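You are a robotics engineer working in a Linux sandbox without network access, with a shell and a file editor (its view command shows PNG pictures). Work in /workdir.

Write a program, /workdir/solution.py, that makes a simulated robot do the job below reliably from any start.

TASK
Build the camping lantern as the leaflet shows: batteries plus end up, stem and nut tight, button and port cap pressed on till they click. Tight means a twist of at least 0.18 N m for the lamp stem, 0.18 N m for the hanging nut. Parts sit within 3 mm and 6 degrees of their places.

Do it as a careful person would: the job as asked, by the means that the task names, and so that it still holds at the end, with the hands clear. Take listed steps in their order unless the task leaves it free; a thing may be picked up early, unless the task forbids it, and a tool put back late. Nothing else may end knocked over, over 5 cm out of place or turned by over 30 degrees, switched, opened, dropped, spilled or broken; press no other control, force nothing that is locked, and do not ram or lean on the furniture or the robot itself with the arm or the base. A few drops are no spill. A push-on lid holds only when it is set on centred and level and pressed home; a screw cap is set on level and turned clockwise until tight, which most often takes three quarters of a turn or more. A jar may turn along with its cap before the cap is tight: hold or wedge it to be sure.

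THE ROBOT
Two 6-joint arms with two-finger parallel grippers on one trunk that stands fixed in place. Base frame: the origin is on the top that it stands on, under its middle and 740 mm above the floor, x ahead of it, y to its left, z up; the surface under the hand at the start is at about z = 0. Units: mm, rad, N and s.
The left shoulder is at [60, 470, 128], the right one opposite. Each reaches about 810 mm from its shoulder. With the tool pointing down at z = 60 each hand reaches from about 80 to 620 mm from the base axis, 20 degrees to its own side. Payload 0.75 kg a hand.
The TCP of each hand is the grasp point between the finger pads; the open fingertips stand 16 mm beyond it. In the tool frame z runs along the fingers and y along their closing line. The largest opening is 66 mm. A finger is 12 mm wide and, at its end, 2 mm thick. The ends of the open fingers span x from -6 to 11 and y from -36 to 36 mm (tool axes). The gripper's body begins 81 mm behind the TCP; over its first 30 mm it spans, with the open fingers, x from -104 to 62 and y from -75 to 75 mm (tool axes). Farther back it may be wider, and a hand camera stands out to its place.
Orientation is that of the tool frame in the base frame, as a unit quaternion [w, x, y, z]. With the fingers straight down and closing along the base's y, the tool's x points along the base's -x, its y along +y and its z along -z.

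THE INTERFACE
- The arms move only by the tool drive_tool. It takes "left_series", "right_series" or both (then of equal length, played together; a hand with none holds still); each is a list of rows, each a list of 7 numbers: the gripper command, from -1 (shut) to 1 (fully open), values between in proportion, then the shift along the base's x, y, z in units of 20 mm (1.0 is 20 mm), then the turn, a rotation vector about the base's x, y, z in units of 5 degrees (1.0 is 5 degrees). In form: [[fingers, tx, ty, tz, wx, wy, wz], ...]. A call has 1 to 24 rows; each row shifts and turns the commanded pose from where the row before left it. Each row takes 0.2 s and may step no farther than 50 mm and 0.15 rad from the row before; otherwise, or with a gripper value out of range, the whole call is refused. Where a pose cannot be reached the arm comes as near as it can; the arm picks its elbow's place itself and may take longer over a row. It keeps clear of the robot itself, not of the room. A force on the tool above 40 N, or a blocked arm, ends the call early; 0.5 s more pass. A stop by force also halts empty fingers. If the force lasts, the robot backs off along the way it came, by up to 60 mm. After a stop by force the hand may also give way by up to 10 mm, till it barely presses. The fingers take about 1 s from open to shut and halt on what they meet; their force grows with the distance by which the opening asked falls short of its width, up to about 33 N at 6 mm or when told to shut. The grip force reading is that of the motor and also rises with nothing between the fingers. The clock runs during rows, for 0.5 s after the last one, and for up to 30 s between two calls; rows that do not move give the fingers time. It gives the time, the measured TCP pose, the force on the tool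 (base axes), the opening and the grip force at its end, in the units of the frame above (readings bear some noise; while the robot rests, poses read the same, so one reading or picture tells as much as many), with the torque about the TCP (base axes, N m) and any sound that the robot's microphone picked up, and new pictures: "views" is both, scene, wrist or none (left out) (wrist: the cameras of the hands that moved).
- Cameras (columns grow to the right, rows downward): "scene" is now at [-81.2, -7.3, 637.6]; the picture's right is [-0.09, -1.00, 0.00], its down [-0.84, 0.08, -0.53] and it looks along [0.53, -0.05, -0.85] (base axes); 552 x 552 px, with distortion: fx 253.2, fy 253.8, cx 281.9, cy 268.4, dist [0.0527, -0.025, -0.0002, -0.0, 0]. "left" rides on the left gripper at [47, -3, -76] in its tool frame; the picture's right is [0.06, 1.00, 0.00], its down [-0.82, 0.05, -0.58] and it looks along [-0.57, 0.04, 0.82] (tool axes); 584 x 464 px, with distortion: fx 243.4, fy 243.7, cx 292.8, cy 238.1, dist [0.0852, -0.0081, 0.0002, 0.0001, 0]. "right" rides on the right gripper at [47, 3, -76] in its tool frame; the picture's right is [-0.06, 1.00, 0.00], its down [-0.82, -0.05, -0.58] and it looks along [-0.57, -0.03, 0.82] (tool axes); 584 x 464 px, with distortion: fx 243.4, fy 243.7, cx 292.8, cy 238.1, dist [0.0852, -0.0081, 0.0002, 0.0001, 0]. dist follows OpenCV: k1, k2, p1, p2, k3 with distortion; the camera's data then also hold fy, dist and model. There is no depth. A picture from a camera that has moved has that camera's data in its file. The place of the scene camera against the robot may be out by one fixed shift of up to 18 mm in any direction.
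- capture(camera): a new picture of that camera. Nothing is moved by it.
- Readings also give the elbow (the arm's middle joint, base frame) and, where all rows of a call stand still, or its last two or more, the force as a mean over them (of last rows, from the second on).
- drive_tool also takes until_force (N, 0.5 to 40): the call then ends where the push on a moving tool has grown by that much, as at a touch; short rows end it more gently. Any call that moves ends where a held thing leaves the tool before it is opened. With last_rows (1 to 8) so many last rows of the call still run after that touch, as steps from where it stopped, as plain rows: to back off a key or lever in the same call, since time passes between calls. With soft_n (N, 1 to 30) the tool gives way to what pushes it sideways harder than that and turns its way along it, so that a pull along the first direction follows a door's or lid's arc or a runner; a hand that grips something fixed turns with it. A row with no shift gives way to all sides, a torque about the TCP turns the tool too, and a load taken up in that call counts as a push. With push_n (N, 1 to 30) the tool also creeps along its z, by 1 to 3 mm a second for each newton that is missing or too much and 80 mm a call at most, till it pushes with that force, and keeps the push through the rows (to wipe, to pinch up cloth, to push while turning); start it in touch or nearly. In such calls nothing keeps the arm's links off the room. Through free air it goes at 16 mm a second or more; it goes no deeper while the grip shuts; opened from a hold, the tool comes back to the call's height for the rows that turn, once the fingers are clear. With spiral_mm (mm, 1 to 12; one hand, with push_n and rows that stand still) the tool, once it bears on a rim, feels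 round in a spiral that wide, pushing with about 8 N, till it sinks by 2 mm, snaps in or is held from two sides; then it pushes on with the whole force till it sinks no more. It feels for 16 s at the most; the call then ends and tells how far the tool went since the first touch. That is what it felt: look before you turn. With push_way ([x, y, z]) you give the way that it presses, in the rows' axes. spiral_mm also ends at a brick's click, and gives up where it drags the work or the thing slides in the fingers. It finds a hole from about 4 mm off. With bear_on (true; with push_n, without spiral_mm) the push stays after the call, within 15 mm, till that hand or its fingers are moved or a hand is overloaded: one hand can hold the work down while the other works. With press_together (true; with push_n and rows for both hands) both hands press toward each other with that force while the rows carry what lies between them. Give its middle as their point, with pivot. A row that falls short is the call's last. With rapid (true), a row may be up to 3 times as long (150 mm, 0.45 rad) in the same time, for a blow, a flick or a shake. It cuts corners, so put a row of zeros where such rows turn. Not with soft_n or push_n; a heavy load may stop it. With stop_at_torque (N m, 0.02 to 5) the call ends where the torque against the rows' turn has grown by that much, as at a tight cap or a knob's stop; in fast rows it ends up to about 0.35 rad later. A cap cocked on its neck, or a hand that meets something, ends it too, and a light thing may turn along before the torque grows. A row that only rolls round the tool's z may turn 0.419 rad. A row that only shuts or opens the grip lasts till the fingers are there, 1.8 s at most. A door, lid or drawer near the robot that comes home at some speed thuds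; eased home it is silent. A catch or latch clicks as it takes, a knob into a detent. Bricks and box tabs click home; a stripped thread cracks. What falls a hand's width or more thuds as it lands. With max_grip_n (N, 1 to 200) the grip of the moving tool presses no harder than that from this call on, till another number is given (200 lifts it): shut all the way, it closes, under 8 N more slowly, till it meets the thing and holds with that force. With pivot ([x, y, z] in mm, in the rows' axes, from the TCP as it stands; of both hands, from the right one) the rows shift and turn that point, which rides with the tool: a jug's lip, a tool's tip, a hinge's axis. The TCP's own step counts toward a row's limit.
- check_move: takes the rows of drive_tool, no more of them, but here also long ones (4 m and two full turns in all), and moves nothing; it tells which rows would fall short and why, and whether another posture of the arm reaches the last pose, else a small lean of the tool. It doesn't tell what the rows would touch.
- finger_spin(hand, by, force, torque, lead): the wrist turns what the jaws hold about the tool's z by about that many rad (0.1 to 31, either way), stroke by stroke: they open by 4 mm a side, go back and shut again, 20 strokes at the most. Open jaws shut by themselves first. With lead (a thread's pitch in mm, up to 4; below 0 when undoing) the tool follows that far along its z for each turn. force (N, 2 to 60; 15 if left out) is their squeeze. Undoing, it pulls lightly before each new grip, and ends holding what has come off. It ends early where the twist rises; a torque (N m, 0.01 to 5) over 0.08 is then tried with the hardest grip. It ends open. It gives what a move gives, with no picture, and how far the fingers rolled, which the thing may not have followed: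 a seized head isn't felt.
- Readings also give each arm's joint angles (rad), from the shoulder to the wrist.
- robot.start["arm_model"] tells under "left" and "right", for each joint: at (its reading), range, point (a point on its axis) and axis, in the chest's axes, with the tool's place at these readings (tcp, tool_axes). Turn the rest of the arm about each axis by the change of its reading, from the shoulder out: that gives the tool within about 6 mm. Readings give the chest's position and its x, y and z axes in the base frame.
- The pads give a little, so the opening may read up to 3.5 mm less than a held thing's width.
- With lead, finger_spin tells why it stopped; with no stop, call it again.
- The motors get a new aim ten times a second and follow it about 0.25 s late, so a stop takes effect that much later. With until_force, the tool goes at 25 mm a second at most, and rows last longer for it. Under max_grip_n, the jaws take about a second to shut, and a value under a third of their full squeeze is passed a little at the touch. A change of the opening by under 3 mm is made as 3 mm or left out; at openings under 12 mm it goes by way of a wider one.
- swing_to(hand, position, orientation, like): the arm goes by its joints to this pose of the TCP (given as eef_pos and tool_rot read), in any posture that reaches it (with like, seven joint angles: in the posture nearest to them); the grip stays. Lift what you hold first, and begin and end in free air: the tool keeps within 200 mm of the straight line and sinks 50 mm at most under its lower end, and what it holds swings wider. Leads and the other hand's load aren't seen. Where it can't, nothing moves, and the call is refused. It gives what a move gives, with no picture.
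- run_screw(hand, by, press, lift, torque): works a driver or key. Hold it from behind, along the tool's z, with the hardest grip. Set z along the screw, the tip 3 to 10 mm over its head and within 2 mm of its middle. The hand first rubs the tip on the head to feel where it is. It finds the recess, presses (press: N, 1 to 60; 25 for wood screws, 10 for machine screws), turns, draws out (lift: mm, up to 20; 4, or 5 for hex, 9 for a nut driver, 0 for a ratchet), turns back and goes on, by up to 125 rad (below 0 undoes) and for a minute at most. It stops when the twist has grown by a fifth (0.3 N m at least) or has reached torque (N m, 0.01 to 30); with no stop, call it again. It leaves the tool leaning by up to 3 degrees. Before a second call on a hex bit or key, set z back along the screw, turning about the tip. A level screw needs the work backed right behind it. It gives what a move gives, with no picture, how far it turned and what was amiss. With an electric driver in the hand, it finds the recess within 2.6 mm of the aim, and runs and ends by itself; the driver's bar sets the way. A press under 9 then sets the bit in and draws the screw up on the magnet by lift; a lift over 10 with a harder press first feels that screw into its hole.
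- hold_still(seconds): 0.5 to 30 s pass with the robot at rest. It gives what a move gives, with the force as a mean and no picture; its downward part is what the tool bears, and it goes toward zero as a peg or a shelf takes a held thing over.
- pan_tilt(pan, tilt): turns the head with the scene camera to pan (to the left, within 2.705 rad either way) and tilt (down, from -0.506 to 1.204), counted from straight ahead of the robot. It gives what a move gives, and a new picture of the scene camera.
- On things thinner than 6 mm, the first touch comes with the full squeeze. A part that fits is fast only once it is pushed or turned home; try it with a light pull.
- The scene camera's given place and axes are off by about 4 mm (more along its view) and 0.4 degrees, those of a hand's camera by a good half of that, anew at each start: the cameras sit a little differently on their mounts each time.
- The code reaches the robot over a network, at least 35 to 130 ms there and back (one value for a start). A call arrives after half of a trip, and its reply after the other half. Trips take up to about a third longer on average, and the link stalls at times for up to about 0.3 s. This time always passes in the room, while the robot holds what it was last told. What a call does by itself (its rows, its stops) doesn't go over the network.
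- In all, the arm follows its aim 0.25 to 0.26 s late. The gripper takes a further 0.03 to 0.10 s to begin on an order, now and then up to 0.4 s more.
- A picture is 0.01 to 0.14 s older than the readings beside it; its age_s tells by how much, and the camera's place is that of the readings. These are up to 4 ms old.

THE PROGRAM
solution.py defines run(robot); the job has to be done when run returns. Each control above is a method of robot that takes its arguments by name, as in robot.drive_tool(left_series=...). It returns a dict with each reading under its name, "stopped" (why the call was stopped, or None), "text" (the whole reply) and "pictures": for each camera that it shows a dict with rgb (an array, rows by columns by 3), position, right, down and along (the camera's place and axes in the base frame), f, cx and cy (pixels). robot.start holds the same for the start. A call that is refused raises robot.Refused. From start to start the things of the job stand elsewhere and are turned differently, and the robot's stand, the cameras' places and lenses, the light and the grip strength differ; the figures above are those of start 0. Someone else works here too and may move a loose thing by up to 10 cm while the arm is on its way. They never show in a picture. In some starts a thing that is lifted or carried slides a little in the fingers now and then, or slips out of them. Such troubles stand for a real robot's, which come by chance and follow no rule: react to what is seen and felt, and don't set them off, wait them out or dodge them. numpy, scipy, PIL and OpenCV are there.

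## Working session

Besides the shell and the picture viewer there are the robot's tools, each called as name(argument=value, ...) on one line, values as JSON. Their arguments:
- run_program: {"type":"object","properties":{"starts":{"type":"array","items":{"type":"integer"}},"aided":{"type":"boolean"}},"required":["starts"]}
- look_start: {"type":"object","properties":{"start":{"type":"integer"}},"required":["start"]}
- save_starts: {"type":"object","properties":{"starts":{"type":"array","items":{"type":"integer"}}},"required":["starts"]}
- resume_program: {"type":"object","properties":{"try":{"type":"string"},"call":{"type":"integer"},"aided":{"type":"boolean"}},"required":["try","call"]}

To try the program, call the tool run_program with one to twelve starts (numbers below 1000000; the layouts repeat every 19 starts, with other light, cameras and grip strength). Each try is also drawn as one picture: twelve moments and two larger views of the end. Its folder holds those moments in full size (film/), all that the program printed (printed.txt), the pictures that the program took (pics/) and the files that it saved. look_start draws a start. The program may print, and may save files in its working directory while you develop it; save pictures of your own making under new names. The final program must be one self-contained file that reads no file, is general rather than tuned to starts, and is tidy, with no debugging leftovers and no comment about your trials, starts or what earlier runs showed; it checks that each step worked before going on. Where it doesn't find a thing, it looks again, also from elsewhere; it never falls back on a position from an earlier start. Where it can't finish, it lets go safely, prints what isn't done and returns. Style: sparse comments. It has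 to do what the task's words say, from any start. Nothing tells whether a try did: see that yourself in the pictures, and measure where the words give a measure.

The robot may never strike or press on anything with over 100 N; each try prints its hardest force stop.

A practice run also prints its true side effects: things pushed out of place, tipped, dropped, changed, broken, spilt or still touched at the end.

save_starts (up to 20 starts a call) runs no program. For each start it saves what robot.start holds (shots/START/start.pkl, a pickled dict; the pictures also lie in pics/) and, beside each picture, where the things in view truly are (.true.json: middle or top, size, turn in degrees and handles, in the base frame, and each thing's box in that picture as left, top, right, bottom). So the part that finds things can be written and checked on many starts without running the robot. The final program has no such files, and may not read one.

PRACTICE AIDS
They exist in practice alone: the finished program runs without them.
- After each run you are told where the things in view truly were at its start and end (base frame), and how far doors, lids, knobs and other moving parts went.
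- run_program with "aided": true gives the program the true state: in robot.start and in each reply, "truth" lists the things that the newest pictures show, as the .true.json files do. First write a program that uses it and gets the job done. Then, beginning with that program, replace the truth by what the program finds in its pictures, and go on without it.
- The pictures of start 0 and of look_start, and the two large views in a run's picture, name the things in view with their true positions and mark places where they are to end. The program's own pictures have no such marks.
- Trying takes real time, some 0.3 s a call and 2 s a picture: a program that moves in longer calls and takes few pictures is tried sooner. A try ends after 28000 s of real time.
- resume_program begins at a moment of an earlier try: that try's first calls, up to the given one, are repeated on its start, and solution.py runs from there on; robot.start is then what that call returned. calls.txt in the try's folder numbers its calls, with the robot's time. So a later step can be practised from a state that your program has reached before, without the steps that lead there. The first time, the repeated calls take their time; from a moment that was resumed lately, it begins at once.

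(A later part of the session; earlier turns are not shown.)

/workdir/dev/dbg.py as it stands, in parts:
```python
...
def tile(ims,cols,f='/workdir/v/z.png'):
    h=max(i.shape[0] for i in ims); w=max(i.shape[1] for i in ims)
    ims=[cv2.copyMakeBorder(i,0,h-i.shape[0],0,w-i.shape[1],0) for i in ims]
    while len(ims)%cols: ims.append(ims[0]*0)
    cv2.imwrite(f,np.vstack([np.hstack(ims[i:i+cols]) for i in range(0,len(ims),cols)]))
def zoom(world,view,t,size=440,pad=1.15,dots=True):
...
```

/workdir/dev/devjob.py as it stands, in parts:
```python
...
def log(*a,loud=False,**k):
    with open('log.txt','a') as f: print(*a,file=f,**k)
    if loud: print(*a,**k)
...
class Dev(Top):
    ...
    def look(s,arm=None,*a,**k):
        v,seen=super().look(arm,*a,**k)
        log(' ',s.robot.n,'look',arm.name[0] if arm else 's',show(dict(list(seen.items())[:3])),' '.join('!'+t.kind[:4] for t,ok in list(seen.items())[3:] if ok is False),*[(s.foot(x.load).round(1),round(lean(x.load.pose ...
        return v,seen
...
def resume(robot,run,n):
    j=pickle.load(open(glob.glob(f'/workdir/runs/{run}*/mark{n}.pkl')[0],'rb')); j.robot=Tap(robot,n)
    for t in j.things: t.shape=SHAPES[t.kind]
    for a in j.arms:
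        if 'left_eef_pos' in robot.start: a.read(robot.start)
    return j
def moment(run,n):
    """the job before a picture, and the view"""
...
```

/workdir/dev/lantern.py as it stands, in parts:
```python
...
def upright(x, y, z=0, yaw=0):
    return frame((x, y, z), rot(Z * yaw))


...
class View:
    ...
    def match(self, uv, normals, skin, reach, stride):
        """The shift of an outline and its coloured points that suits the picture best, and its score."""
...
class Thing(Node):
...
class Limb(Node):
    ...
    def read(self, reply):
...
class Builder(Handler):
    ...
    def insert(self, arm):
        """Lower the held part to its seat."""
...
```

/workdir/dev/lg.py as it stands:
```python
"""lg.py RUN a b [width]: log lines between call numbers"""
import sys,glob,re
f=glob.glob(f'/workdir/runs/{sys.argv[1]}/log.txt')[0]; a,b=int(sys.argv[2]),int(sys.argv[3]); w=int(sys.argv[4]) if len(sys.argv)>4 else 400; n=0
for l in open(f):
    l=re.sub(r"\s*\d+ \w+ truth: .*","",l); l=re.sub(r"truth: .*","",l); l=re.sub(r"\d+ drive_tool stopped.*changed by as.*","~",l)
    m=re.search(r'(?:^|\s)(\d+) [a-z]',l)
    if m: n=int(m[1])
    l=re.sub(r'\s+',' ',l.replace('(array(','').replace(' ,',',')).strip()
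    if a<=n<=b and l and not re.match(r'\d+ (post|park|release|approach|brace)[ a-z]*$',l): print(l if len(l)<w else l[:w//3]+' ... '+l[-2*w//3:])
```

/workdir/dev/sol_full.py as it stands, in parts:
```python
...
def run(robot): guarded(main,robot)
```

```bash
cd /workdir/dev; python lg.py 039_start21 560 1040 700
```

```text
[92.8 -0.39S z156.1][92.7 -0.15 z156.2][92.7 -0.07 z156.2][92.7 0.06 z156.2][92.7 0.24 z156.2][92.8 0.33 z156.2] 565 look r base:0.90,1 leaf:0.83,2 cove:0.53,0
566 look l base:0.76,1 cove:0.72,1
stem True [-0.1 0. 90. ] 0.2
567 install stem [-0.1 0. 90. ] tilt 0.2
567 install seal
567 survey
574 look s leaf:0.76,0 base:0.78,0 hood:0.77,0 !cap
574 survey
574 pick r seal 37 50
577 look r seal:0.88,2 base:0.69,6 cove:0.81,0
579 look r seal:0.64,0 base:0.74,1 cove:0.89,0
582 look r seal:0.61,0 base:0.70,0 cove:0.78,0 !glob
587 look r seal:0.71,2 base:0.89,0 cove:0.89,0 !glob [ 50.2, -207.2, 61.6]), 2.3, 0.7064648, 3.7)
587 pick r seal 37 50 w3.7
592 look r [ -2.6, 0.7, 246.9]), 1.0, 0.74308074, 3.7)
593 look l base:0.72,0 cove:0.70,1 !glob [ -2.8, 0.8, 247.1]), 1.0, None, 3.7)
(-0.5 -0.3 234.1 F4)(-0.1 0.3 222.6 F4)(-0.4 -0.3 209.7 F4)(-0.1 -1.0 198.2 F5)(-0.1 -1.4 185.3 F5)(-0.3 -0.6 174.5 F4)(-0.3 -0.6 163.2 F5)(-0.2 -0.8 150.7 F5)(1.8 0.6 138.7 F5)(0.8 -0.9 125.3 F3)(-0.5 -0.9 115.8 F4)(-0.1 -0.9 103.7 F4)(-0.6 -0.1 102.3 F9)(-0.1 -0.3 97.3 F5) 608 look r base:0.96,2 [ 0.9, 0.6, 96.1]), 1.2, 0.6603403, 3.7)
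609 look l base:0.73,1 cove:0.66,0 !glob [ 1.4, 0.2, 96.4]), 1.2, 0.5710382, 3.7)
(1.6 0.7 94.7 F6)(1.5 0.6 94.1 F9)(1.2 0.5 92.1 F8)(0.3 -0.1 89.9 F8)(-0.0 -0.1 87.8 F8)(-0.7 -0.5 85.9 F8)(-1.1 -0.4 85.5 F9)(-1.2 -0.5 85.2 F11)
622 look r base:0.97,1 !stem !seal
623 look l base:0.75,2 cove:0.60,0 !seal !glob
seal False [-0. 0. 85.2] 0.0
624 survey
629 look s leaf:0.78,0 base:0.74,0 hood:0.77,0 !cap
631 look s leaf:0.93,1 base:0.76,1 hood:0.95,0
633 look s leaf:0.93,7 base:0.78,1 hood:0.68,1 !cap
633 survey
633 install seal [ 0. 0. 85.2] tilt 0.0
633 install diffuser
633 survey
635 look s leaf:0.95,2 base:0.75,0 hood:0.78,0 !cove !seal !cap
635 survey
635 pick l diffuser 52 30
638 look l diff:0.84,2
640 look l diff:0.82,0
644 look l diff:0.75,1
648 look l diff:0.73,1 [-324.3, 165.7, 61.5]), 0.3, 0.7320146, 34.7)
648 pick l diffuser 52 30 w34.7
653 look l base:0.90,0 leaf:0.86,2 [ 2.4, -4.1, 237.2]), 2.4, 0.8171508, 34.7)
654 look r base:0.97,0 cove:0.82,1 stem:0.64,2 [ 1.4, -3.8, 238.5]), 2.2, 0.724317, 34.7)
(1.7 -1.0 222.4 F9)(-0.5 -0.0 211.0 F8)(0.0 1.7 199.8 F7)(-0.5 0.9 187.8 F6)(0.2 -0.8 179.5 F5) 660 look l base:0.94,0 leaf:0.93,0 cove:0.58,0 [ -0.2, -0.2, 178.6]), 1.4, 0.7677565, 34.7)
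661 look r base:0.97,0 cove:0.85,0 stem:0.70,1 [ -0.4, -0.2, 178.7]), 1.3, 0.7836814, 34.7)
(-0.7 0.4 176.4 F5)(-0.2 0.3 174.9 F6)(0.5 -0.3 172.8 F5)(-0.8 -0.1 171.3 F4)(-0.6 -0.3 170.0 F3)(0.1 -0.6 167.9 F5)(0.6 -0.9 167.0 F4)(-0.4 0.1 162.7 F4)(-0.4 0.1 155.1 F5)(0.2 -0.4 147.7 F4)(-0.6 0.2 139.7 F2)(-0.3 0.9 132.9 F3)(-0.6 0.2 128.4 F5)(-0.2 1.2 122.0 F5)(0.1 0.9 113.7 F4)(-0.4 0.8 105.8 F4)(-0.2 -0.5 98.2 F5)(-0.5 -0.1 90.5 F4)(0.5 -0.4 87.9 F7)
685 look l base:0.96,0 leaf:0.94,0 cove:0.67,0 !seal !nut
686 look r base:0.97,1 cove:0.86,1
diffuser True [ 0.5 -0.2 88.2] 0.5
687 install diffuser [ 0.5 -0.2 88.2] tilt 0.5
687 install globe
687 survey
692 look s leaf:0.88,0 base:0.76,1 hood:0.77,0 !cove !seal !cap
692 survey
692 pick r globe 22 20
694 look r hood:0.85,0
696 look r !leaf:0.44,6 hood:0.76,2
699 look r !leaf:0.37,5 hood:0.83,1
703 drive_tool stopped: stopped in row 6 (right hand): the held thing left the tool; the comma
703 pick r globe 22 20 TROUBLE the globe slipped in the fingers
703 install globe TROUBLE the globe slipped in the fingers
707 install globe
707 survey
709 look s leaf:0.88,0 base:0.74,0 hood:0.78,0 !cove !seal !cap
709 survey
709 hunt globe
711 look r base:0.70,0 hood:0.81,1
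711 hunt globe [ 379. -293. 50.] lean 0 yaw 9
711 pick r globe 37 20
713 look r base:0.75,0
715 look r leaf:0.49,5 base:0.84,1
719 look r leaf:0.49,1
724 look r leaf:0.54,1 base:0.68,2 [282.8, -52.4, 56.2]), 0.7, 0.4057348, 57.4)
724 pick r globe 37 20 w57.4
729 look r base:0.64,1 !cove:0.22,0 stem:0.56,1 [ -2.1, 5.4, 250.9]), 1.0, 0.5126144, 57.4)
730 look l base:0.69,2 cove:0.61,1 !seal !glob [ -2.1, 5.4, 250.7]), 1.0, False, 57.4)
(-0.6 2.9 234.5 F9)(-0.1 2.5 218.1 F10)(1.0 -0.3 206.2 F9)(-0.0 -0.7 195.6 F7)(-0.2 -1.9 184.7 F5)(-0.1 -1.8 172.4 F6)(-0.7 -0.8 160.5 F6)(0.2 -0.6 149.0 F6)(2.5 0.1 137.5 F4)(0.9 -0.0 127.9 F3)(0.6 -0.4 115.5 F4)(-0.1 -0.5 102.5 F4)(-0.2 -0.3 100.5 F2)(-0.2 -1.3 98.6 F2) 745 look r base:0.81,0 leaf:0.87,5 !cove:0.42,0 !seal [ 0.3, -1.8, 98.8]), 0.6, 0.6044779, 57.4)
746 look l base:0.66,3 cove:0.62,0 !stem !seal !cap !glob [ 0.3, -1.9, 98.8]), 0.7, False, 57.4)
(-1.1 -0.0 98.1 F4)(-1.1 0.1 98.0 F3)(-0.1 1.1 96.3 F3)(0.0 1.0 96.2 F0)(0.1 1.2 96.2 F8)(0.1 1.3 96.0 F9)(0.2 1.2 95.6 F9)(-0.2 1.6 95.6 F6)(-0.2 1.4 95.4 F10)(-1.3 0.9 95.1 F14)(-1.3 0.4 94.8 F13)(-1.6 0.0 94.0 F21)(-1.7 0.1 93.9 F20)(-1.3 0.5 93.8 F21)(-1.2 0.7 93.7 F20)(-0.9 0.9 93.8 F23)~ 764 drive_tool the right tool went since the first touch: [-1.0, -2.0, -0.7]
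~ 767 look r base:0.81,0 leaf:0.87,2 !cove:0.41,0 !seal [ 2.3, 2.4, 110.1]), 1.9, 0.6297053, 57.4)
768 look l base:0.68,6 cove:0.63,0 !seal !cap !glob [ 2.3, 2.3, 110.2]), 1.9, False, 57.4)
(0.6 0.4 100.3 F2)(0.6 -0.5 98.2 F2) 771 look r base:0.83,1 leaf:0.87,1 !cove:0.45,0 !seal [ 1.2, -0.4, 98.2]), 0.7, 0.6020444, 57.4)
772 look l base:0.69,1 cove:0.64,0 !stem !seal !cap !glob [ 1.2, -0.5, 98.2]), 0.7, False, 57.4)
(-0.2 0.4 97.7 F3)(0.3 0.5 96.2 F2)(-0.0 0.6 96.2 F5)(0.1 1.0 96.2 F6)(-0.4 2.0 96.0 F11)(0.6 0.9 95.7 F5)(0.5 0.9 95.7 F10)(0.4 1.0 95.6 F15)(0.4 0.9 95.6 F12)(0.3 0.9 95.8 F16)(0.0 1.1 95.8 F17)(-0.1 1.3 95.8 F18)(-0.3 1.6 95.5 F20)(-0.2 1.9 95.5 F22)~ 788 drive_tool the right tool went since the first touch: [-0.1, -0.1, -0.4]
~ 791 look r base:0.82,0 leaf:0.92,0 !cove:0.42,0 !seal [ -0.1, 4.8, 107.2]), 2.7, 0.39385894, 57.0)
792 look l base:0.68,1 cove:0.61,0 !seal !cap !glob [ -0.1, 4.8, 107.2]), 2.7, False, 57.0)
(-1.1 2.9 102.6 F-2)(-0.2 0.5 99.6 F-4)(-0.3 0.4 99.5 F-4) 796 look r base:0.78,0 leaf:0.90,1 !cove:0.44,0 !seal [-0.5, 0.6, 99.5]), 0.3, 0.38418794, 57.0)
797 look l base:0.66,3 cove:0.62,0 !stem !seal !cap !glob [-0.4, 0.5, 99.5]), 0.3, False, 57.0)
(-0.6 0.6 98.4 F2)(-2.7 0.8 97.8 F4)(-2.2 0.6 96.3 F-0)(-2.3 1.0 96.2 F3)(-1.7 1.1 96.0 F2)(-1.9 1.0 95.9 F7)(-1.6 0.9 95.9 F8)(-1.4 0.8 95.7 F9)(-1.3 0.8 95.7 F16)(-1.3 0.9 95.6 F16)(-1.1 1.1 95.6 F15)(-1.2 1.2 95.4 F14)(-1.0 1.2 95.6 F16)(-1.3 2.5 95.2 F22)(-1.5 3.3 95.0 F31)~ 814 drive_tool the right tool went since the first touch: [-1.8, -1.7, -0.6]
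~ 817 look r base:0.81,0 leaf:0.93,1 !cove:0.39,0 !seal [ -1.7, 6.4, 109.4]), 2.3, 0.38997093, 56.7)
818 look l base:0.69,0 cove:0.61,0 !seal !cap !glob [ -1.7, 6.4, 109.3]), 2.3, False, 56.7)
(-1.5 2.9 103.9 F-3)(-0.3 0.3 99.2 F-3) 821 look r base:0.78,0 leaf:0.93,0 !cove:0.41,0 !seal [-0.7, 1.6, 99. ]), 0.7, 0.36891812, 56.7)
822 look l base:0.69,1 cove:0.60,0 !stem !seal !cap !glob [-0.6, 1.5, 99.1]), 0.7, False, 56.7)
(-0.8 1.1 98.0 F0)(-0.1 0.2 95.5 F-4)(-0.1 -0.0 95.4 F2)(0.1 -0.1 95.4 F0)(0.1 -0.1 95.4 F4)(0.3 -0.1 95.4 F6)(0.2 0.3 95.3 F13)(0.1 0.5 95.2 F13)(0.1 1.0 95.1 F11)(0.1 1.1 95.0 F17)(0.1 1.1 95.0 F17)(0.3 1.2 94.9 F18)(0.3 1.2 94.8 F21)(0.6 1.1 94.8 F17)~ 838 drive_tool the right tool went since the first touch: [-0.9, -1.6, -0.5]
~ 841 look r base:0.64,1 stem:0.72,0 !glob [ -1.9, 9., 246.7]), 2.4, False, 56.7)
842 look l base:0.69,1 cove:0.62,0 !seal !cap !glob [ -1.8, 8.9, 246.7]), 2.4, False, 56.7)
842 install globe TROUBLE the globe does not go on
842 install globe
842 survey
847 look s leaf:0.88,0 base:0.76,0 hood:0.78,0 !seal !cap [ 381.8, -257.8, 207.2]), 20.9, 0.31504086, 56.7)
847 survey
852 look r base:0.72,0 !cove:0.42,0 stem:0.67,1 [ -2.3, 2.4, 248.5]), 0.8, 0.333809, 56.7)
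853 look l base:0.68,1 cove:0.65,0 !seal !glob [ -2.3, 2.4, 248.4]), 0.8, False, 56.7)
(-0.2 0.7 234.6 F6)(-0.3 0.4 220.9 F10)(0.4 -0.5 210.3 F8)(0.0 -0.2 198.2 F6)(0.5 -1.1 186.7 F7)(0.2 -1.0 174.6 F4)(-0.1 -0.4 162.5 F6)(-0.6 -0.8 152.2 F4)(-0.4 -0.8 140.8 F5)(1.1 -1.3 128.3 F3)(1.0 -0.7 117.5 F3)(0.8 0.2 108.4 F3)(-0.3 1.3 104.1 F4)(-0.1 1.2 102.4 F9)(-0.1 1.2 102.4 F11)(-0.3 1.6 102.4 F10)~ 871 look r base:0.83,1 leaf:0.86,2 cove:0.46,0 !seal !glob [ 1., 0.5, 102.5]), 1.4, False, 56.4)
872 look l base:0.70,1 cove:0.69,0 !seal !glob [ 1.1, 0.4, 102.5]), 1.4, False, 56.4)
(0.8 0.6 102.7 F-4)(0.4 1.4 102.7 F-0)(0.4 1.5 102.6 F2)(0.1 1.9 102.4 F4)(-0.1 1.9 102.4 F7)(0.1 1.8 102.4 F7)(-0.1 1.9 102.4 F13)(-0.1 2.2 102.3 F12)(-0.1 2.2 102.4 F11)(-0.2 2.2 102.3 F15)(-0.2 2.2 102.3 F18)(0.0 2.1 102.3 F15)~ 886 drive_tool the right tool went since the first touch: [-1.3, -1.8, -0.5]
~ 889 look r base:0.81,0 leaf:0.91,0 cove:0.46,0 !seal [ -0.6, 6.5, 103. ]), 1.7, 0.4389314, 56.7)
890 look l base:0.69,1 cove:0.65,0 !stem !seal !glob [ -0.6, 6.5, 103.1]), 1.7, False, 56.7)
(-0.6 1.8 100.9 F-4)(-0.7 1.5 100.3 F1)(-0.6 0.8 100.0 F-1)(-0.7 0.9 99.7 F2)(-0.9 1.3 99.2 F6)~ 897 look r base:0.83,0 leaf:0.90,0 cove:0.46,0 !seal [ 0.4, 0.3, 100.3]), 0.3, 0.36723608, 56.7)
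898 look l base:0.67,1 cove:0.68,0 !stem !seal !glob [ 0.5, 0.3, 100.3]), 0.3, False, 56.7)
(0.8 -0.5 100.3 F3)(0.4 0.5 99.5 F5)(0.2 1.6 97.4 F4)(-0.1 1.6 95.5 F6)(-0.0 1.9 95.2 F10)(-0.1 2.3 95.2 F8)(0.1 2.3 95.3 F14)(0.1 2.3 95.3 F11)(0.3 1.9 95.2 F11)(0.3 1.8 95.1 F16)(0.5 1.5 95.0 F13)(0.5 1.4 95.0 F19)(0.4 1.7 95.0 F23)(0.3 1.9 95.0 F22)(0.3 1.9 95.0 F26)(0.2 2.3 94.9 F28)~ 916 drive_tool the right tool went since the first touch: [-1.5, -2.0, -0.6]
~ 919 look r base:0.81,0 leaf:0.92,0 !cove:0.39,0 !seal [ -0.9, 5.5, 107.6]), 2.9, 0.4400239, 56.7)
920 look l base:0.68,0 cove:0.66,0 !seal !glob [ -0.9, 5.5, 107.6]), 2.9, False, 56.7)
(-0.4 1.6 102.3 F-6)(-0.7 -0.2 100.4 F-4)(-0.9 0.2 100.1 F-1)(-1.0 0.0 100.0 F-1)(-1.4 1.1 97.5 F-2) 926 look r base:0.83,0 leaf:0.88,0 cove:0.45,0 !seal [-1.6, 1.9, 97.7]), 0.8, 0.40315184, 56.7)
927 look l base:0.67,0 cove:0.64,0 !seal !glob [-1.6, 1.8, 97.7]), 0.8, False, 56.7)
(-1.9 1.1 96.9 F-1)(-1.5 0.7 96.6 F2)(-1.5 0.8 96.4 F4)(-1.5 0.8 96.5 F5)(-1.5 1.0 96.3 F12)(-1.2 1.2 96.3 F9)(-1.4 1.3 96.4 F13)(-1.3 1.2 96.4 F17)(-1.3 1.3 96.3 F14)(-1.6 1.7 96.3 F24)(-1.1 1.6 96.3 F19)(-1.0 1.5 96.1 F19)(-0.9 1.3 96.0 F19)~ 942 drive_tool the right tool went since the first touch: [0.6, 0.1, -1.4]
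~ 945 look r base:0.84,0 leaf:0.89,0 !cove:0.38,0 !seal [ -1.8, 7.3, 109.1]), 2.4, 0.4251831, 56.7)
946 look l base:0.69,0 cove:0.69,0 !stem !seal !glob [ -1.8, 7.3, 109.1]), 2.4, False, 56.7)
(-2.1 3.1 103.4 F-1)(-1.5 1.4 100.4 F1)(-0.1 -0.2 98.8 F-0) 950 look r base:0.82,0 leaf:0.83,0 !cove:0.44,0 !seal [-1., 2., 99.2]), 1.4, 0.44216293, 56.7)
951 look l base:0.69,1 cove:0.68,0 !seal !glob [-1., 2., 99.2]), 1.4, False, 56.7)
(-0.3 0.7 98.9 F-2)(1.1 0.6 96.9 F-2)(1.3 0.2 95.2 F-3)(1.3 0.2 95.1 F2)(1.5 0.0 95.1 F6)(1.5 0.0 95.1 F9)(1.3 0.4 95.2 F10)(1.1 1.1 95.1 F13)(0.7 1.7 95.1 F15)(0.6 1.9 95.1 F14)(0.5 1.9 95.0 F15)(0.5 1.8 95.0 F16)(0.9 1.8 95.1 F19)(0.8 1.8 95.1 F21)(1.3 1.2 95.0 F20)~ 968 drive_tool the right tool went since the first touch: [-0.8, -1.6, -0.5]
~ 971 look r base:0.73,1 cove:0.52,0 stem:0.72,1 [ -3.1, 11.5, 245.3]), 1.7, 0.40091896, 56.7)
972 look l base:0.68,1 cove:0.67,1 !stem !seal !glob [ -3.1, 11.5, 245.2]), 1.7, False, 56.7)
972 install globe TROUBLE the globe does not go on
972 install globe
972 survey
977 look s leaf:0.88,0 base:0.73,0 hood:0.78,0 !seal !cap !glob [ 391.1, -246.4, 201.1]), 17.3, False, 56.7)
977 survey
982 look r base:0.71,0 !cove:0.45,0 stem:0.76,1 !seal [ -2.9, 2.8, 242.4]), 0.4, 0.3369791, 56.4)
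983 look l base:0.56,4 cove:0.49,1 !seal !glob [ -2.9, 2.6, 242.4]), 0.4, False, 56.4)
(-0.7 1.0 225.7 F7)(-0.7 -1.1 215.1 F6)(0.4 -1.0 202.6 F9)(0.6 -1.4 190.6 F8)(0.0 -0.8 179.2 F8)(-0.1 -0.4 167.4 F6)(-0.0 0.4 155.5 F4)(0.4 -1.1 144.5 F4)(0.0 -0.8 133.2 F4)(0.2 -1.5 120.0 F4)(1.5 -0.7 109.2 F3)(1.4 0.1 100.3 F4)(1.5 0.1 100.2 F5)(0.0 0.4 100.2 F6)(-0.1 0.5 100.1 F2)(0.0 0.7 99.2 F6) 1000 look r base:0.84,1 leaf:0.82,2 cove:0.49,0 !seal [ 0.9, -1.1, 99.4]), 0.2, 0.3530947, 56.4)
1001 look l base:0.56,1 cove:0.56,1 !seal !glob [ 0.9, -1.1, 99.4]), 0.2, False, 56.4)
(0.8 -0.9 99.3 F3)(0.7 0.4 98.5 F8)(0.4 1.4 97.7 F9)(0.6 2.3 96.7 F9)(1.2 1.5 94.5 F10)(1.2 1.0 94.0 F9)(1.0 0.8 93.5 F12)(0.9 1.1 93.1 F16)(1.2 1.9 92.9 F15)(0.9 2.7 92.4 F15)(0.8 2.7 92.4 F22)(0.7 2.7 92.3 F21)(0.9 2.4 92.2 F19)(0.6 2.2 92.2 F27)~ 1017 drive_tool stopped: stopped in row 4 (right hand): it sank and bears again, or is held fro the right tool went since the first touch: [2.8, -1.5, -5.3]
1019 look r base:0.84,0 leaf:0.80,0 cove:0.54,0 [ 6.1, 1.9, 108.9]), 0.3, 0.42936116, 56.7)
1020 look l base:0.52,1 !leaf:0.37,0 cove:0.63,1 !glob [ 6.1, 1.9, 109. ]), 0.4, False, 56.7)
(1.6 0.6 102.2 F4)(0.6 0.3 100.0 F4)(0.4 -0.2 97.7 F-1) 1024 look r base:0.87,0 leaf:0.81,1 cove:0.51,0 !seal [ 0.6, -0.8, 97.6]), 0.8, 0.572562, 56.7)
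1025 look l base:0.49,1 !leaf:0.35,0 cove:0.63,1 !glob [ 0.6, -0.8, 97.7]), 0.8, False, 56.7)
(-0.7 -0.7 96.4 F4)(0.6 -0.5 94.2 F4)(-0.0 -0.3 90.8 F4)(-0.4 0.0 89.4 F5)(-0.8 1.5 88.8 F10)(-0.8 1.9 88.9 F5)(-0.8 1.9 88.9 F9)(-0.8 1.7 88.7 F9)(-0.6 1.6 88.6 F13)(-0.6 1.7 87.6 F14)(-0.4 0.6 85.8 F13)(-0.2 0.5 84.3 F14)~(-0.4 0.6 84.2 F6)(-0.7 1.3 83.7 F8)(-0.9 2.0 83.7 F7)(-0.7 1.7 83.5 F6)(-0.6 1.5 83.4 F8)(-0.3 0.7 83.5 F6)(-0.3 0.1 83.4 F7)(-0.3 -0.0 83.3 F9)(-0.2 -0.0 83.2 F10)(-0.2 -0.0 83.1 F13)(-0.4 -0.2 81.2 F13)~~
```

```bash
cd /workdir/dev; cat see.py; python see.py 039_start21 raw cover:1.0 608 609 622 623 685 686 1001 1020
```

```text
"""see.py RUN [kind] n n n : overlays after the look"""
from devjob import *
cv2.imwrite('/workdir/v/z.png',np.zeros((8,8,3),np.uint8)); run=sys.argv[1]; a=sys.argv[2:]; kind=None; dots=True; ims=[]
for n in a:
    if n=='raw': dots=False; continue
    if n=='dots': dots=True; continue
    if n=='all': kind=None; continue
    if not n.isdigit(): kind=n; continue
    j,arm=moment(run,int(n)); v,seen=j.look(arm)
    if kind:
        k,*pad=kind.split(':'); t=min(j.every(k),key=lambda t:min(norm(t.middle-x.at) for x in j.arms) if t.known else 1e9)
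        im=zoom(j.world,v,t,size=340,pad=float(pad[0]) if pad else 1.5,dots=dots)
    else: im=overlay(j.world,v,1 if len(a)>2 else 2,flip=bool(arm),mask=False,things=None if dots else [Thing(Filter(),'cap')])
    cv2.putText(im,n,(4,16),0,.55,(0,255,255),2); ims.append(im)
tile(ims,min(len(ims),4 if kind else 2))
```

View /workdir/v/z.png

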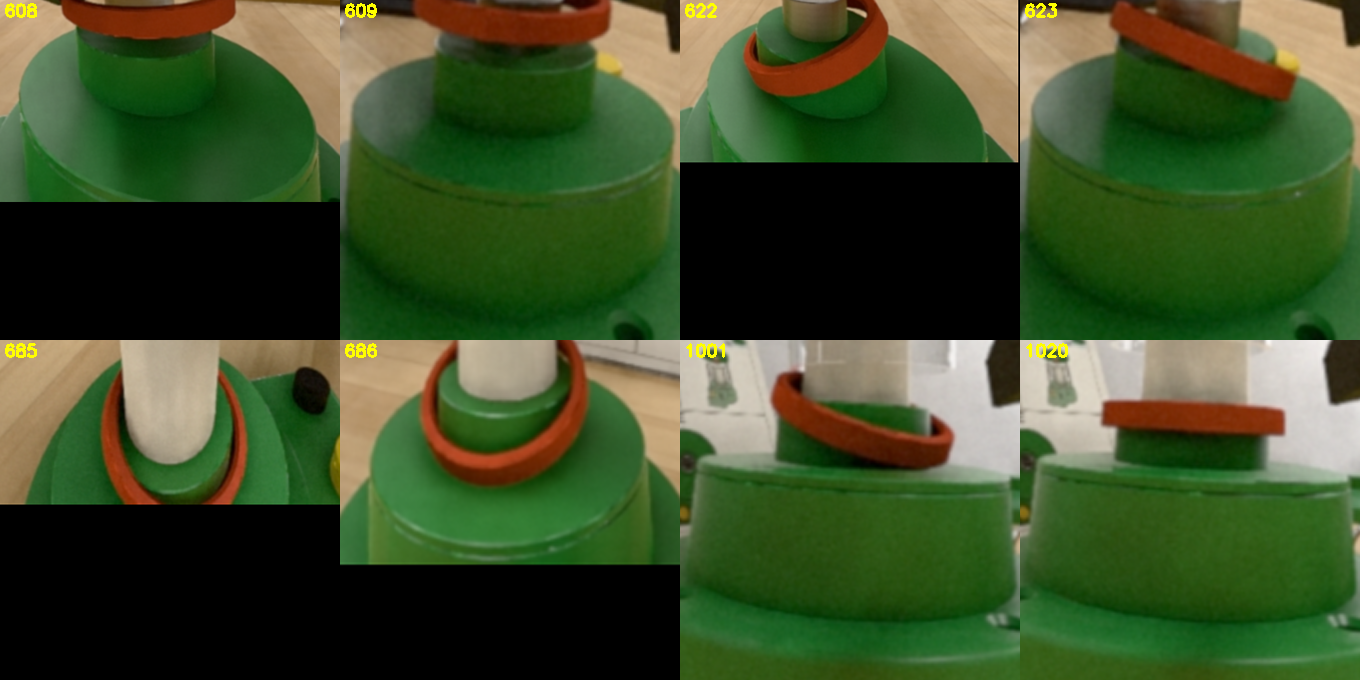

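```bash
cd /workdir/dev; cat > /tmp/s.py <<'E'
import sys,os,re; sys.path.insert(0,'/workdir/dev')
from devjob import *
ims=[]
for d in sorted(glob.glob('/workdir/runs/'+sys.argv[1])):
    L=open(d+'/log.txt').read().split('\n')
    for i,l in enumerate(L):
        if re.match('seal (True|False)',l):
            n=int(L[i-1].split()[0]); run=d.split('/')[-1]
            j,arm=moment(run,n); v,seen=j.look(arm)
            t=Thing(j.world.state,'seal'); t.put(j.base,upright(0,0,82),np.zeros(6))
            im=zoom(j.world,v,t,size=200,pad=1.3,dots=False); cv2.putText(im,run[2]+'_'+run[9:]+' '+str(n),(4,16),0,.5,(0,255,255),2); ims.append(im)
            k=[x for x in L[i-8:i] if '(' in x and 'F' in x]
            print(run,l,re.findall(r'\([^()]*F-?\d+\)',''.join(k))[-4:])
tile(ims,7)
E
python /tmp/s.py '03[789]*'
```

```text
038_start19 seal True [-0.1 -0.8 85. ] 2.7 ['(-0.7 -0.1 85.9 F5)', '(-0.5 -0.1 86.0 F4)', '(-0.5 -0.3 85.8 F6)', '(-0.6 -0.1 84.9 F6)']
038_start22 seal True [-0.6 -1.2 83.7] 1.9 ['(0.0 -0.3 86.9 F4)', '(-0.8 -0.8 86.3 F7)', '(-0.8 -0.8 85.7 F4)', '(-1.2 -0.9 85.0 F7)']
038_start24 seal True [-0.8 -0.8 85.5] 2.4 ['(-0.8 0.6 86.0 F6)', '(-1.3 0.6 85.8 F6)', '(-1.4 0.3 85.7 F5)', '(-0.7 -0.4 85.2 F3)']
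038_start28 seal True [-0.9 -0.1 85.8] 2.3 ['(-0.9 -0.3 87.2 F5)', '(-0.7 0.1 86.3 F5)', '(-0.7 0.2 86.0 F6)', '(-0.7 0.2 85.4 F6)']
038_start31 seal True [-0.4  0.4 85.4] 0.7 ['(0.1 0.8 86.1 F4)', '(-0.5 0.6 86.0 F5)', '(-0.5 0.5 85.9 F6)', '(-0.7 0.2 85.3 F7)']
038_start36 seal True [ 0.3 -0.4 86. ] 1.4 ['(-0.1 -0.4 86.9 F5)', '(-0.2 -0.2 86.0 F5)', '(-0.6 -0.1 85.7 F9)', '(-0.7 -0.2 85.4 F10)']
039_start104 seal True [ 0.4  0.4 86.1] 0.6 ['(0.3 0.6 86.9 F8)', '(0.3 0.6 86.8 F9)', '(0.2 0.6 86.7 F11)', '(0.2 0.6 86.7 F11)']
039_start106 seal True [-0.  -0.4 85.8] 1.3 ['(-0.1 0.2 86.4 F5)', '(-0.3 0.2 86.3 F8)', '(-0.3 0.3 86.3 F8)', '(-0.3 0.1 86.1 F8)']
039_start21 seal False [-0.   0.  85.2] 0.0 ['(-0.0 -0.1 87.8 F8)', '(-0.7 -0.5 85.9 F8)', '(-1.1 -0.4 85.5 F9)', '(-1.2 -0.5 85.2 F11)']
039_start25 seal True [ 0.2 -0.4 85.6] 1.3 ['(0.1 -0.4 85.9 F4)', '(0.2 -0.4 85.9 F6)', '(0.3 -0.5 85.5 F5)', '(0.5 -0.7 85.1 F7)']
039_start26 seal True [-0.7  0.7 86.2] 0.4 ['(-0.3 -0.7 86.8 F11)', '(-0.0 -0.7 86.9 F11)', '(1.3 1.2 87.1 F14)', '(1.1 1.2 87.0 F14)']
039_start29 seal True [-0.1  0.4 86.1] 0.8 ['(0.1 0.4 86.7 F8)', '(0.1 0.4 86.7 F7)', '(-0.2 0.3 86.4 F12)', '(-0.2 0.3 86.4 F11)']
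039_start30 seal True [ 0.7 -1.2 85.7] 2.0 ['(-0.1 -0.1 87.3 F5)', '(-0.0 -0.2 86.9 F6)', '(-0.0 -0.5 85.8 F5)', '(-0.3 -0.8 85.3 F7)']
039_start33 seal True [-1.  -0.6 84. ] 1.7 ['(-0.3 0.2 87.7 F5)', '(-0.8 0.2 87.6 F8)', '(-1.1 0.3 87.4 F10)', '(-1.3 0.4 87.4 F12)']
039_start34 seal True [-0.7  0.4 86. ] 0.9 ['(-0.1 0.5 86.3 F6)', '(-0.0 0.4 86.0 F10)', '(-0.0 0.3 85.9 F12)', '(-0.0 0.3 85.9 F10)']
039_start46 seal True [-0.7  0.2 85.8] 1.4 ['(-0.0 0.7 86.0 F8)', '(0.1 0.6 86.0 F9)', '(0.1 0.6 85.8 F11)', '(0.1 0.5 85.8 F12)']
```

View /workdir/v/z.png

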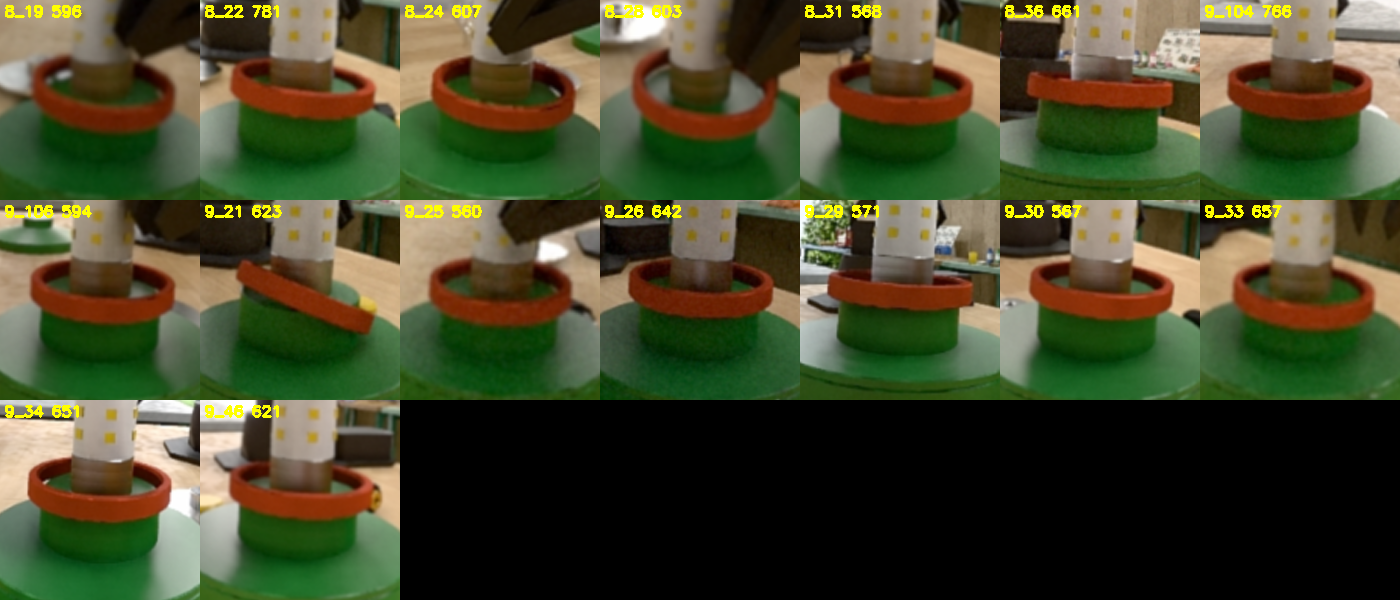

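```bash
cd /workdir/dev; python lg.py 039_start21 1290 1530 420 | cut -c1-420
```

```text
1291 look l rod:0.83,0 leaf:0.92,0 rack:0.58,2
1293 look l rod:0.75,0 leaf:0.93,0
1296 look l rod:0.79,0 leaf:0.88,0
1301 look l leaf:0.84,0 [-201.7, 271.8, 65. ]), 1.1, None, 4.7)
1301 pick l rod -22 -20 w4.7
1306 look l base:0.90,0 cove:0.84,0 [-43., -40.2, 89.9]), 2.4, None, 4.7)
1307 look r base:0.65,1 leaf:0.90,6 [-44.6, -41.9, 89.8]), 3.0, 0.7766589, 4.7)
(-1.9 -1.3 79.2 F4)(-0.6 -0.4 67.8 F5)(-1.8 -0.0 51.4 F5) 1311 look l base:0.82,0 cove:0.77,0 [-40.7, -38.3, 51.5]), 3.1, None, 4.7)
1312 look r base:0.63,2 leaf:0.89,1 [-40.7, -37.7, 51.4]), 3.2, 0.8136568, 4.7)
1315 look l base:0.84,0 cove:0.77,0 [-40.7, -37.7, 51.3]), 3.2, None, 4.7)
1316 look r base:0.70,1 cove:0.72,0 stem:0.74,0 [-39.9, -37.4, 51.7]), 3.1, 0.7887166, 4.7)
(-0.0 0.5 49.8 F6)(0.6 0.8 47.4 F2)(-1.2 0.9 45.5 F4)(-0.4 0.6 43.6 F4)(0.8 -0.2 41.5 F5)(0.5 -0.5 40.1 F4)(-0.2 -0.2 38.7 F5)(0.3 -0.5 38.6 F5)(-0.5 0.2 35.2 F2)(-0.1 -0.6 28.4 F4)(0.1 -0.6 23.0 F4) 1328 look l base:0.93,0 cove:0.76,0 [-38.6, -39.1, 22.7]), 0.3, None, 4.7)
1329 look r base:0.73,0 cove:0.74,0 stem:0.73,0 [-43.4, -43.1, 23.7]), 2.3, 0.519108, 4.7)
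1331 look l base:0.89,0 cove:0.74,0 [-44.1, -43., 93.3]), 2.1, None, 4.7)
1332 look r base:0.73,0 cove:0.77,0 stem:0.71,0 !rod [-44.1, -43., 93.2]), 2.2, False, 4.7)
1332 install rod TROUBLE the rod does not go home
1332 install rod
1332 survey
1337 look s leaf:0.86,0 base:0.73,1 hood:0.77,0 !cove !seal !cap [-358.8, 422.9, 162.2]), 20.1, 0.85896623, 4.7)
1337 survey
1342 look l base:0.94,0 cove:0.86,0 [-45.8, -39.4, 87. ]), 2.0, None, 4.7)
1343 look r base:0.66,1 leaf:0.84,2 [-43.4, -36.4, 85.2]), 1.7, 0.65007234, 4.7)
(-1.1 -0.8 72.3 F5)(-1.1 0.4 61.6 F5)(-0.7 -0.2 49.4 F5) 1347 look l base:0.87,0 [-39.2, -38.2, 49.4]), 1.8, None, 4.7)
1348 look r base:0.65,1 leaf:0.87,1 [-40., -38.3, 49.7]), 2.1, 0.7463287, 4.7)
1351 look l base:0.89,0 [-40., -38.3, 49.7]), 2.1, None, 4.7)
1352 look r base:0.72,1 cove:0.71,0 stem:0.70,1 [-38.5, -38.1, 49.9]), 1.7, 0.77700275, 4.7)
(0.4 0.3 45.2 F6)(1.4 0.1 43.0 F5)(-0.9 1.3 40.3 F4)(1.0 0.9 40.5 F5)(-0.2 0.4 37.9 F4)(0.1 -0.2 36.7 F4)(-0.7 -0.2 35.0 F4)(-0.8 -1.0 29.8 F4)(-1.4 -0.4 20.4 F5) 1362 look l base:0.80,0 cove:0.74,0 !rod [-40.1, -38.8, 20.2]), 0.4, None, 4.7)
1363 look r base:0.68,0 cove:0.71,0 stem:0.85,0 [-44.7, -42.7, 21.2]), 2.3, 0.5667201, 4.7)
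1365 look l base:0.86,0 cove:0.84,0 [-42.7, -43.4, 95.1]), 2.0, None, 4.7)
1366 look r base:0.68,0 cove:0.72,0 stem:0.79,0 [-36.9, -38.5, 93.8]), 0.5, 0.65778726, 4.7)
1366 install rod TROUBLE the rod does not go home
1366 install rod
1366 survey
1371 look s leaf:0.83,0 base:0.73,1 hood:0.78,0 !cove !seal !cap [-360.3, 421.2, 160.4]), 19.4, 0.8496581, 4.7)
1371 survey
1376 look l base:0.90,1 cove:0.75,0 [-46.2, -41.1, 86.3]), 1.7, None, 4.7)
1377 look r base:0.80,1 cove:0.69,0 stem:0.77,0 [-39.4, -35.4, 83.6]), 1.1, 0.8604491, 4.7)
(1.2 3.2 70.7 F5)(-0.3 -0.1 60.4 F5)(-0.8 1.8 49.2 F5) 1381 look l base:0.88,0 cove:0.84,0 [-38.7, -37.9, 49.4]), 1.2, 0.830305, 4.7)
1382 look r base:0.79,1 cove:0.62,0 stem:0.83,0 [-39.2, -38.1, 49.4]), 1.4, 0.6667994, 4.7)
1386 look l base:0.87,0 cove:0.78,0 [-38.5, -38.1, 49.5]), 1.1, 0.7793157, 4.7)
1387 look r base:0.74,1 !rod [-38.5, -38.1, 49.5]), 1.1, False, 4.7)
(0.3 -0.1 47.4 F4)(0.5 1.4 42.6 F0)(0.2 -0.3 42.5 F3)(0.7 -0.5 41.5 F3)(1.9 -0.7 40.5 F11)(2.7 -0.8 40.5 F13)(2.5 -0.1 40.8 F9)(2.0 0.6 40.5 F8)(2.1 0.6 40.5 F16)~ 1399 look l base:0.87,0 cove:0.74,0 [-37.8, -38.1, 63.9]), 1.4, 0.83430994, 4.7)
1400 look r base:0.75,5 [-37.7, -37.7, 63.7]), 1.4, 0.5352874, 4.7)
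(0.7 0.0 54.2 F6)(-1.8 0.3 45.4 F4) 1403 look l base:0.89,0 !cove:0.36,0 [-38.7, -38.1, 44.8]), 1.3, 0.7998896, 4.7)
1404 look r base:0.77,1 !rod [-38.7, -38.1, 44.7]), 1.3, False, 4.7)
1407 look l base:0.90,1 !cove:0.35,0 [-38.3, -38.5, 44.5]), 1.2, 0.82238567, 4.7)
1408 look r base:0.58,2 leaf:0.58,3 [-39.7, -40.3, 45.7]), 1.4, 0.6187445, 4.7)
(-0.7 -0.6 44.7 F4)(-0.1 -1.2 43.6 F4)(0.8 0.8 41.4 F5)(0.6 0.9 41.4 F6)(1.1 0.8 41.4 F7)(1.5 0.5 41.5 F8)~ 1417 look l base:0.90,0 !cove:0.41,0 [-38.5, -38.1, 58.1]), 0.6, 0.7760896, 4.7)
1418 look r base:0.54,1 leaf:0.70,0 [-40., -40.3, 59.2]), 1.1, 0.5390491, 4.7)
(1.5 -2.9 60.3 F3)~ 1421 look l base:0.86,0 !cove:0.34,0 [-38.3, -38.7, 60.8]), 0.2, 0.77541256, 4.7)
1422 look r base:0.55,1 leaf:0.70,0 [-39.5, -40.5, 61.5]), 0.5, 0.5483218, 4.7)
1425 look l base:0.89,0 !cove:0.31,0 [-38.5, -38.6, 61.3]), 0.3, 0.652806, 4.7)
1426 look r base:0.71,1 cove:0.67,0 stem:0.82,0 [-39.1, -38.7, 61.4]), 0.2, 0.4655042, 4.7)
(0.1 -0.8 60.9 F-1)(0.5 -1.5 59.4 F2)(0.7 -1.1 58.3 F4)(0.7 0.9 56.1 F4)(-0.4 0.8 53.1 F6)(-1.3 -0.5 49.5 F5)(-1.6 -0.2 47.7 F5)(-0.6 -0.6 44.4 F5)(-1.0 -1.0 43.3 F3)(1.6 -1.5 42.1 F8)(0.0 0.6 42.3 F0)(1.5 -0.7 42.4 F10)(0.9 -0.2 42.1 F8)(1.3 -0.7 42.1 F13)~ 1443 look l base:0.88,0 !cove:0.32,0 [-42., -38.2, 65.5]), 0.2, None, 4.7)
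1444 look r base:0.71,1 cove:0.62,0 stem:0.77,0 [-47.2, -40.9, 62.2]), 1.0, 0.74512565, 4.7)
(-2.2 -3.8 52.4 F2)(0.6 -0.8 51.1 F1) 1447 look l base:0.90,0 cove:0.78,0 !rod [-37., -38.7, 51.7]), 0.5, None, 4.7)
1448 look r base:0.67,2 cove:0.70,0 stem:0.75,0 [-36.8, -37.9, 53.8]), 0.5, 0.83355594, 4.7)
1452 look l base:0.90,0 cove:0.77,0 !rod [-36.7, -37.9, 53.8]), 0.5, None, 4.7)
1453 look r base:0.76,3 !leaf:0.06,1 [-37.1, -38.1, 53.8]), 0.6, 0.88687724, 4.7)
(3.2 -1.1 53.1 F3)(-0.2 1.1 49.1 F3)(-0.5 0.6 45.0 F-6)(-0.4 0.4 44.1 F-3)(1.8 -0.7 43.2 F-0)(2.6 -2.2 43.1 F4)(2.3 -2.0 41.4 F1)(1.8 -1.5 41.4 F-2)(1.9 -1.6 41.4 F5)(2.8 -1.2 41.1 F3)(3.3 -1.2 41.0 F3)~ 1467 look l base:0.93,0 cove:0.71,1 [-33.7, -40.3, 94. ]), 1.0, None, 4.7)
1468 look r base:0.73,5 !leaf:0.15,1 [-35.4, -40.9, 93.7]), 1.5, 0.72627693, 4.7)
1468 install rod TROUBLE the rod does not go on
1468 install rod
1468 survey
1473 look s leaf:0.82,1 base:0.74,1 hood:0.76,0 !cove !seal !cap [-356.7, 424.9, 158.4]), 21.4, 0.7961937, 4.7)
1473 survey
1478 look l base:0.90,1 cove:0.69,0 [-44.7, -38.7, 87.1]), 1.9, None, 4.7)
1479 look r base:0.80,1 cove:0.69,0 stem:0.68,0 [-43.7, -38.5, 88.4]), 1.6, 0.7846274, 4.7)
(-2.6 -1.1 74.3 F6)(-1.6 -1.7 61.9 F5)(-0.4 -0.8 50.4 F4) 1483 look l base:0.92,0 cove:0.73,0 [-38.9, -38.8, 50.4]), 1.4, None, 4.7)
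1484 look r base:0.77,0 cove:0.67,0 stem:0.74,0 [-38.7, -38.4, 50.9]), 1.4, 0.8585558, 4.7)
1487 look l base:0.90,0 cove:0.78,0 [-38.7, -38.4, 50.9]), 1.5, None, 4.7)
1488 look r base:0.69,1 [-39.7, -40.4, 51.3]), 1.6, 0.8421832, 4.7)
(0.6 1.3 51.8 F4)(-0.2 0.2 47.6 F6)(-1.3 0.5 44.2 F2)(0.0 -0.6 44.1 F3)(1.0 -0.9 42.2 F5)(0.3 0.3 37.6 F4)(0.0 0.6 33.9 F3)(-0.1 0.1 26.4 F3)(-0.4 0.4 23.3 F3) 1498 look l base:0.92,0 cove:0.52,0 [-39.3, -37.9, 22.8]), 0.9, None, 4.7)
1499 look r base:0.72,1 [-40.6, -39., 23. ]), 1.3, 0.8956851, 4.7)
(-2.7 -0.5 22.3 F3)(-2.5 -0.7 21.3 F3)(-2.5 -0.7 20.3 F0)(-2.7 -0.7 20.3 F4)(-2.4 -0.8 20.2 F5)(-2.0 -1.2 20.2 F4)~
1510 look l base:0.90,0 cove:0.56,0
1511 look r base:0.68,2
(-2.2 -2.9 21.0 F0)(-2.1 -3.4 21.0 F-0)(-3.5 -6.1 21.1 F-1)(-3.4 -6.3 21.1 F0)(-2.4 -7.3 21.1 F3)~
1527 look l base:0.80,0 !cove:0.32,0
1528 look r base:0.67,1
(3.7 -2.8 24.8 F-5)(5.4 -1.7 23.3 F-1)(6.7 -1.7 20.7 F-4)(6.9 -1.3 20.7 F-3)(8.1 -1.0 20.6 F-4)(8.1 -0.2 20.7 F-4)(8.5 -0.5 20.7 F1)~
```

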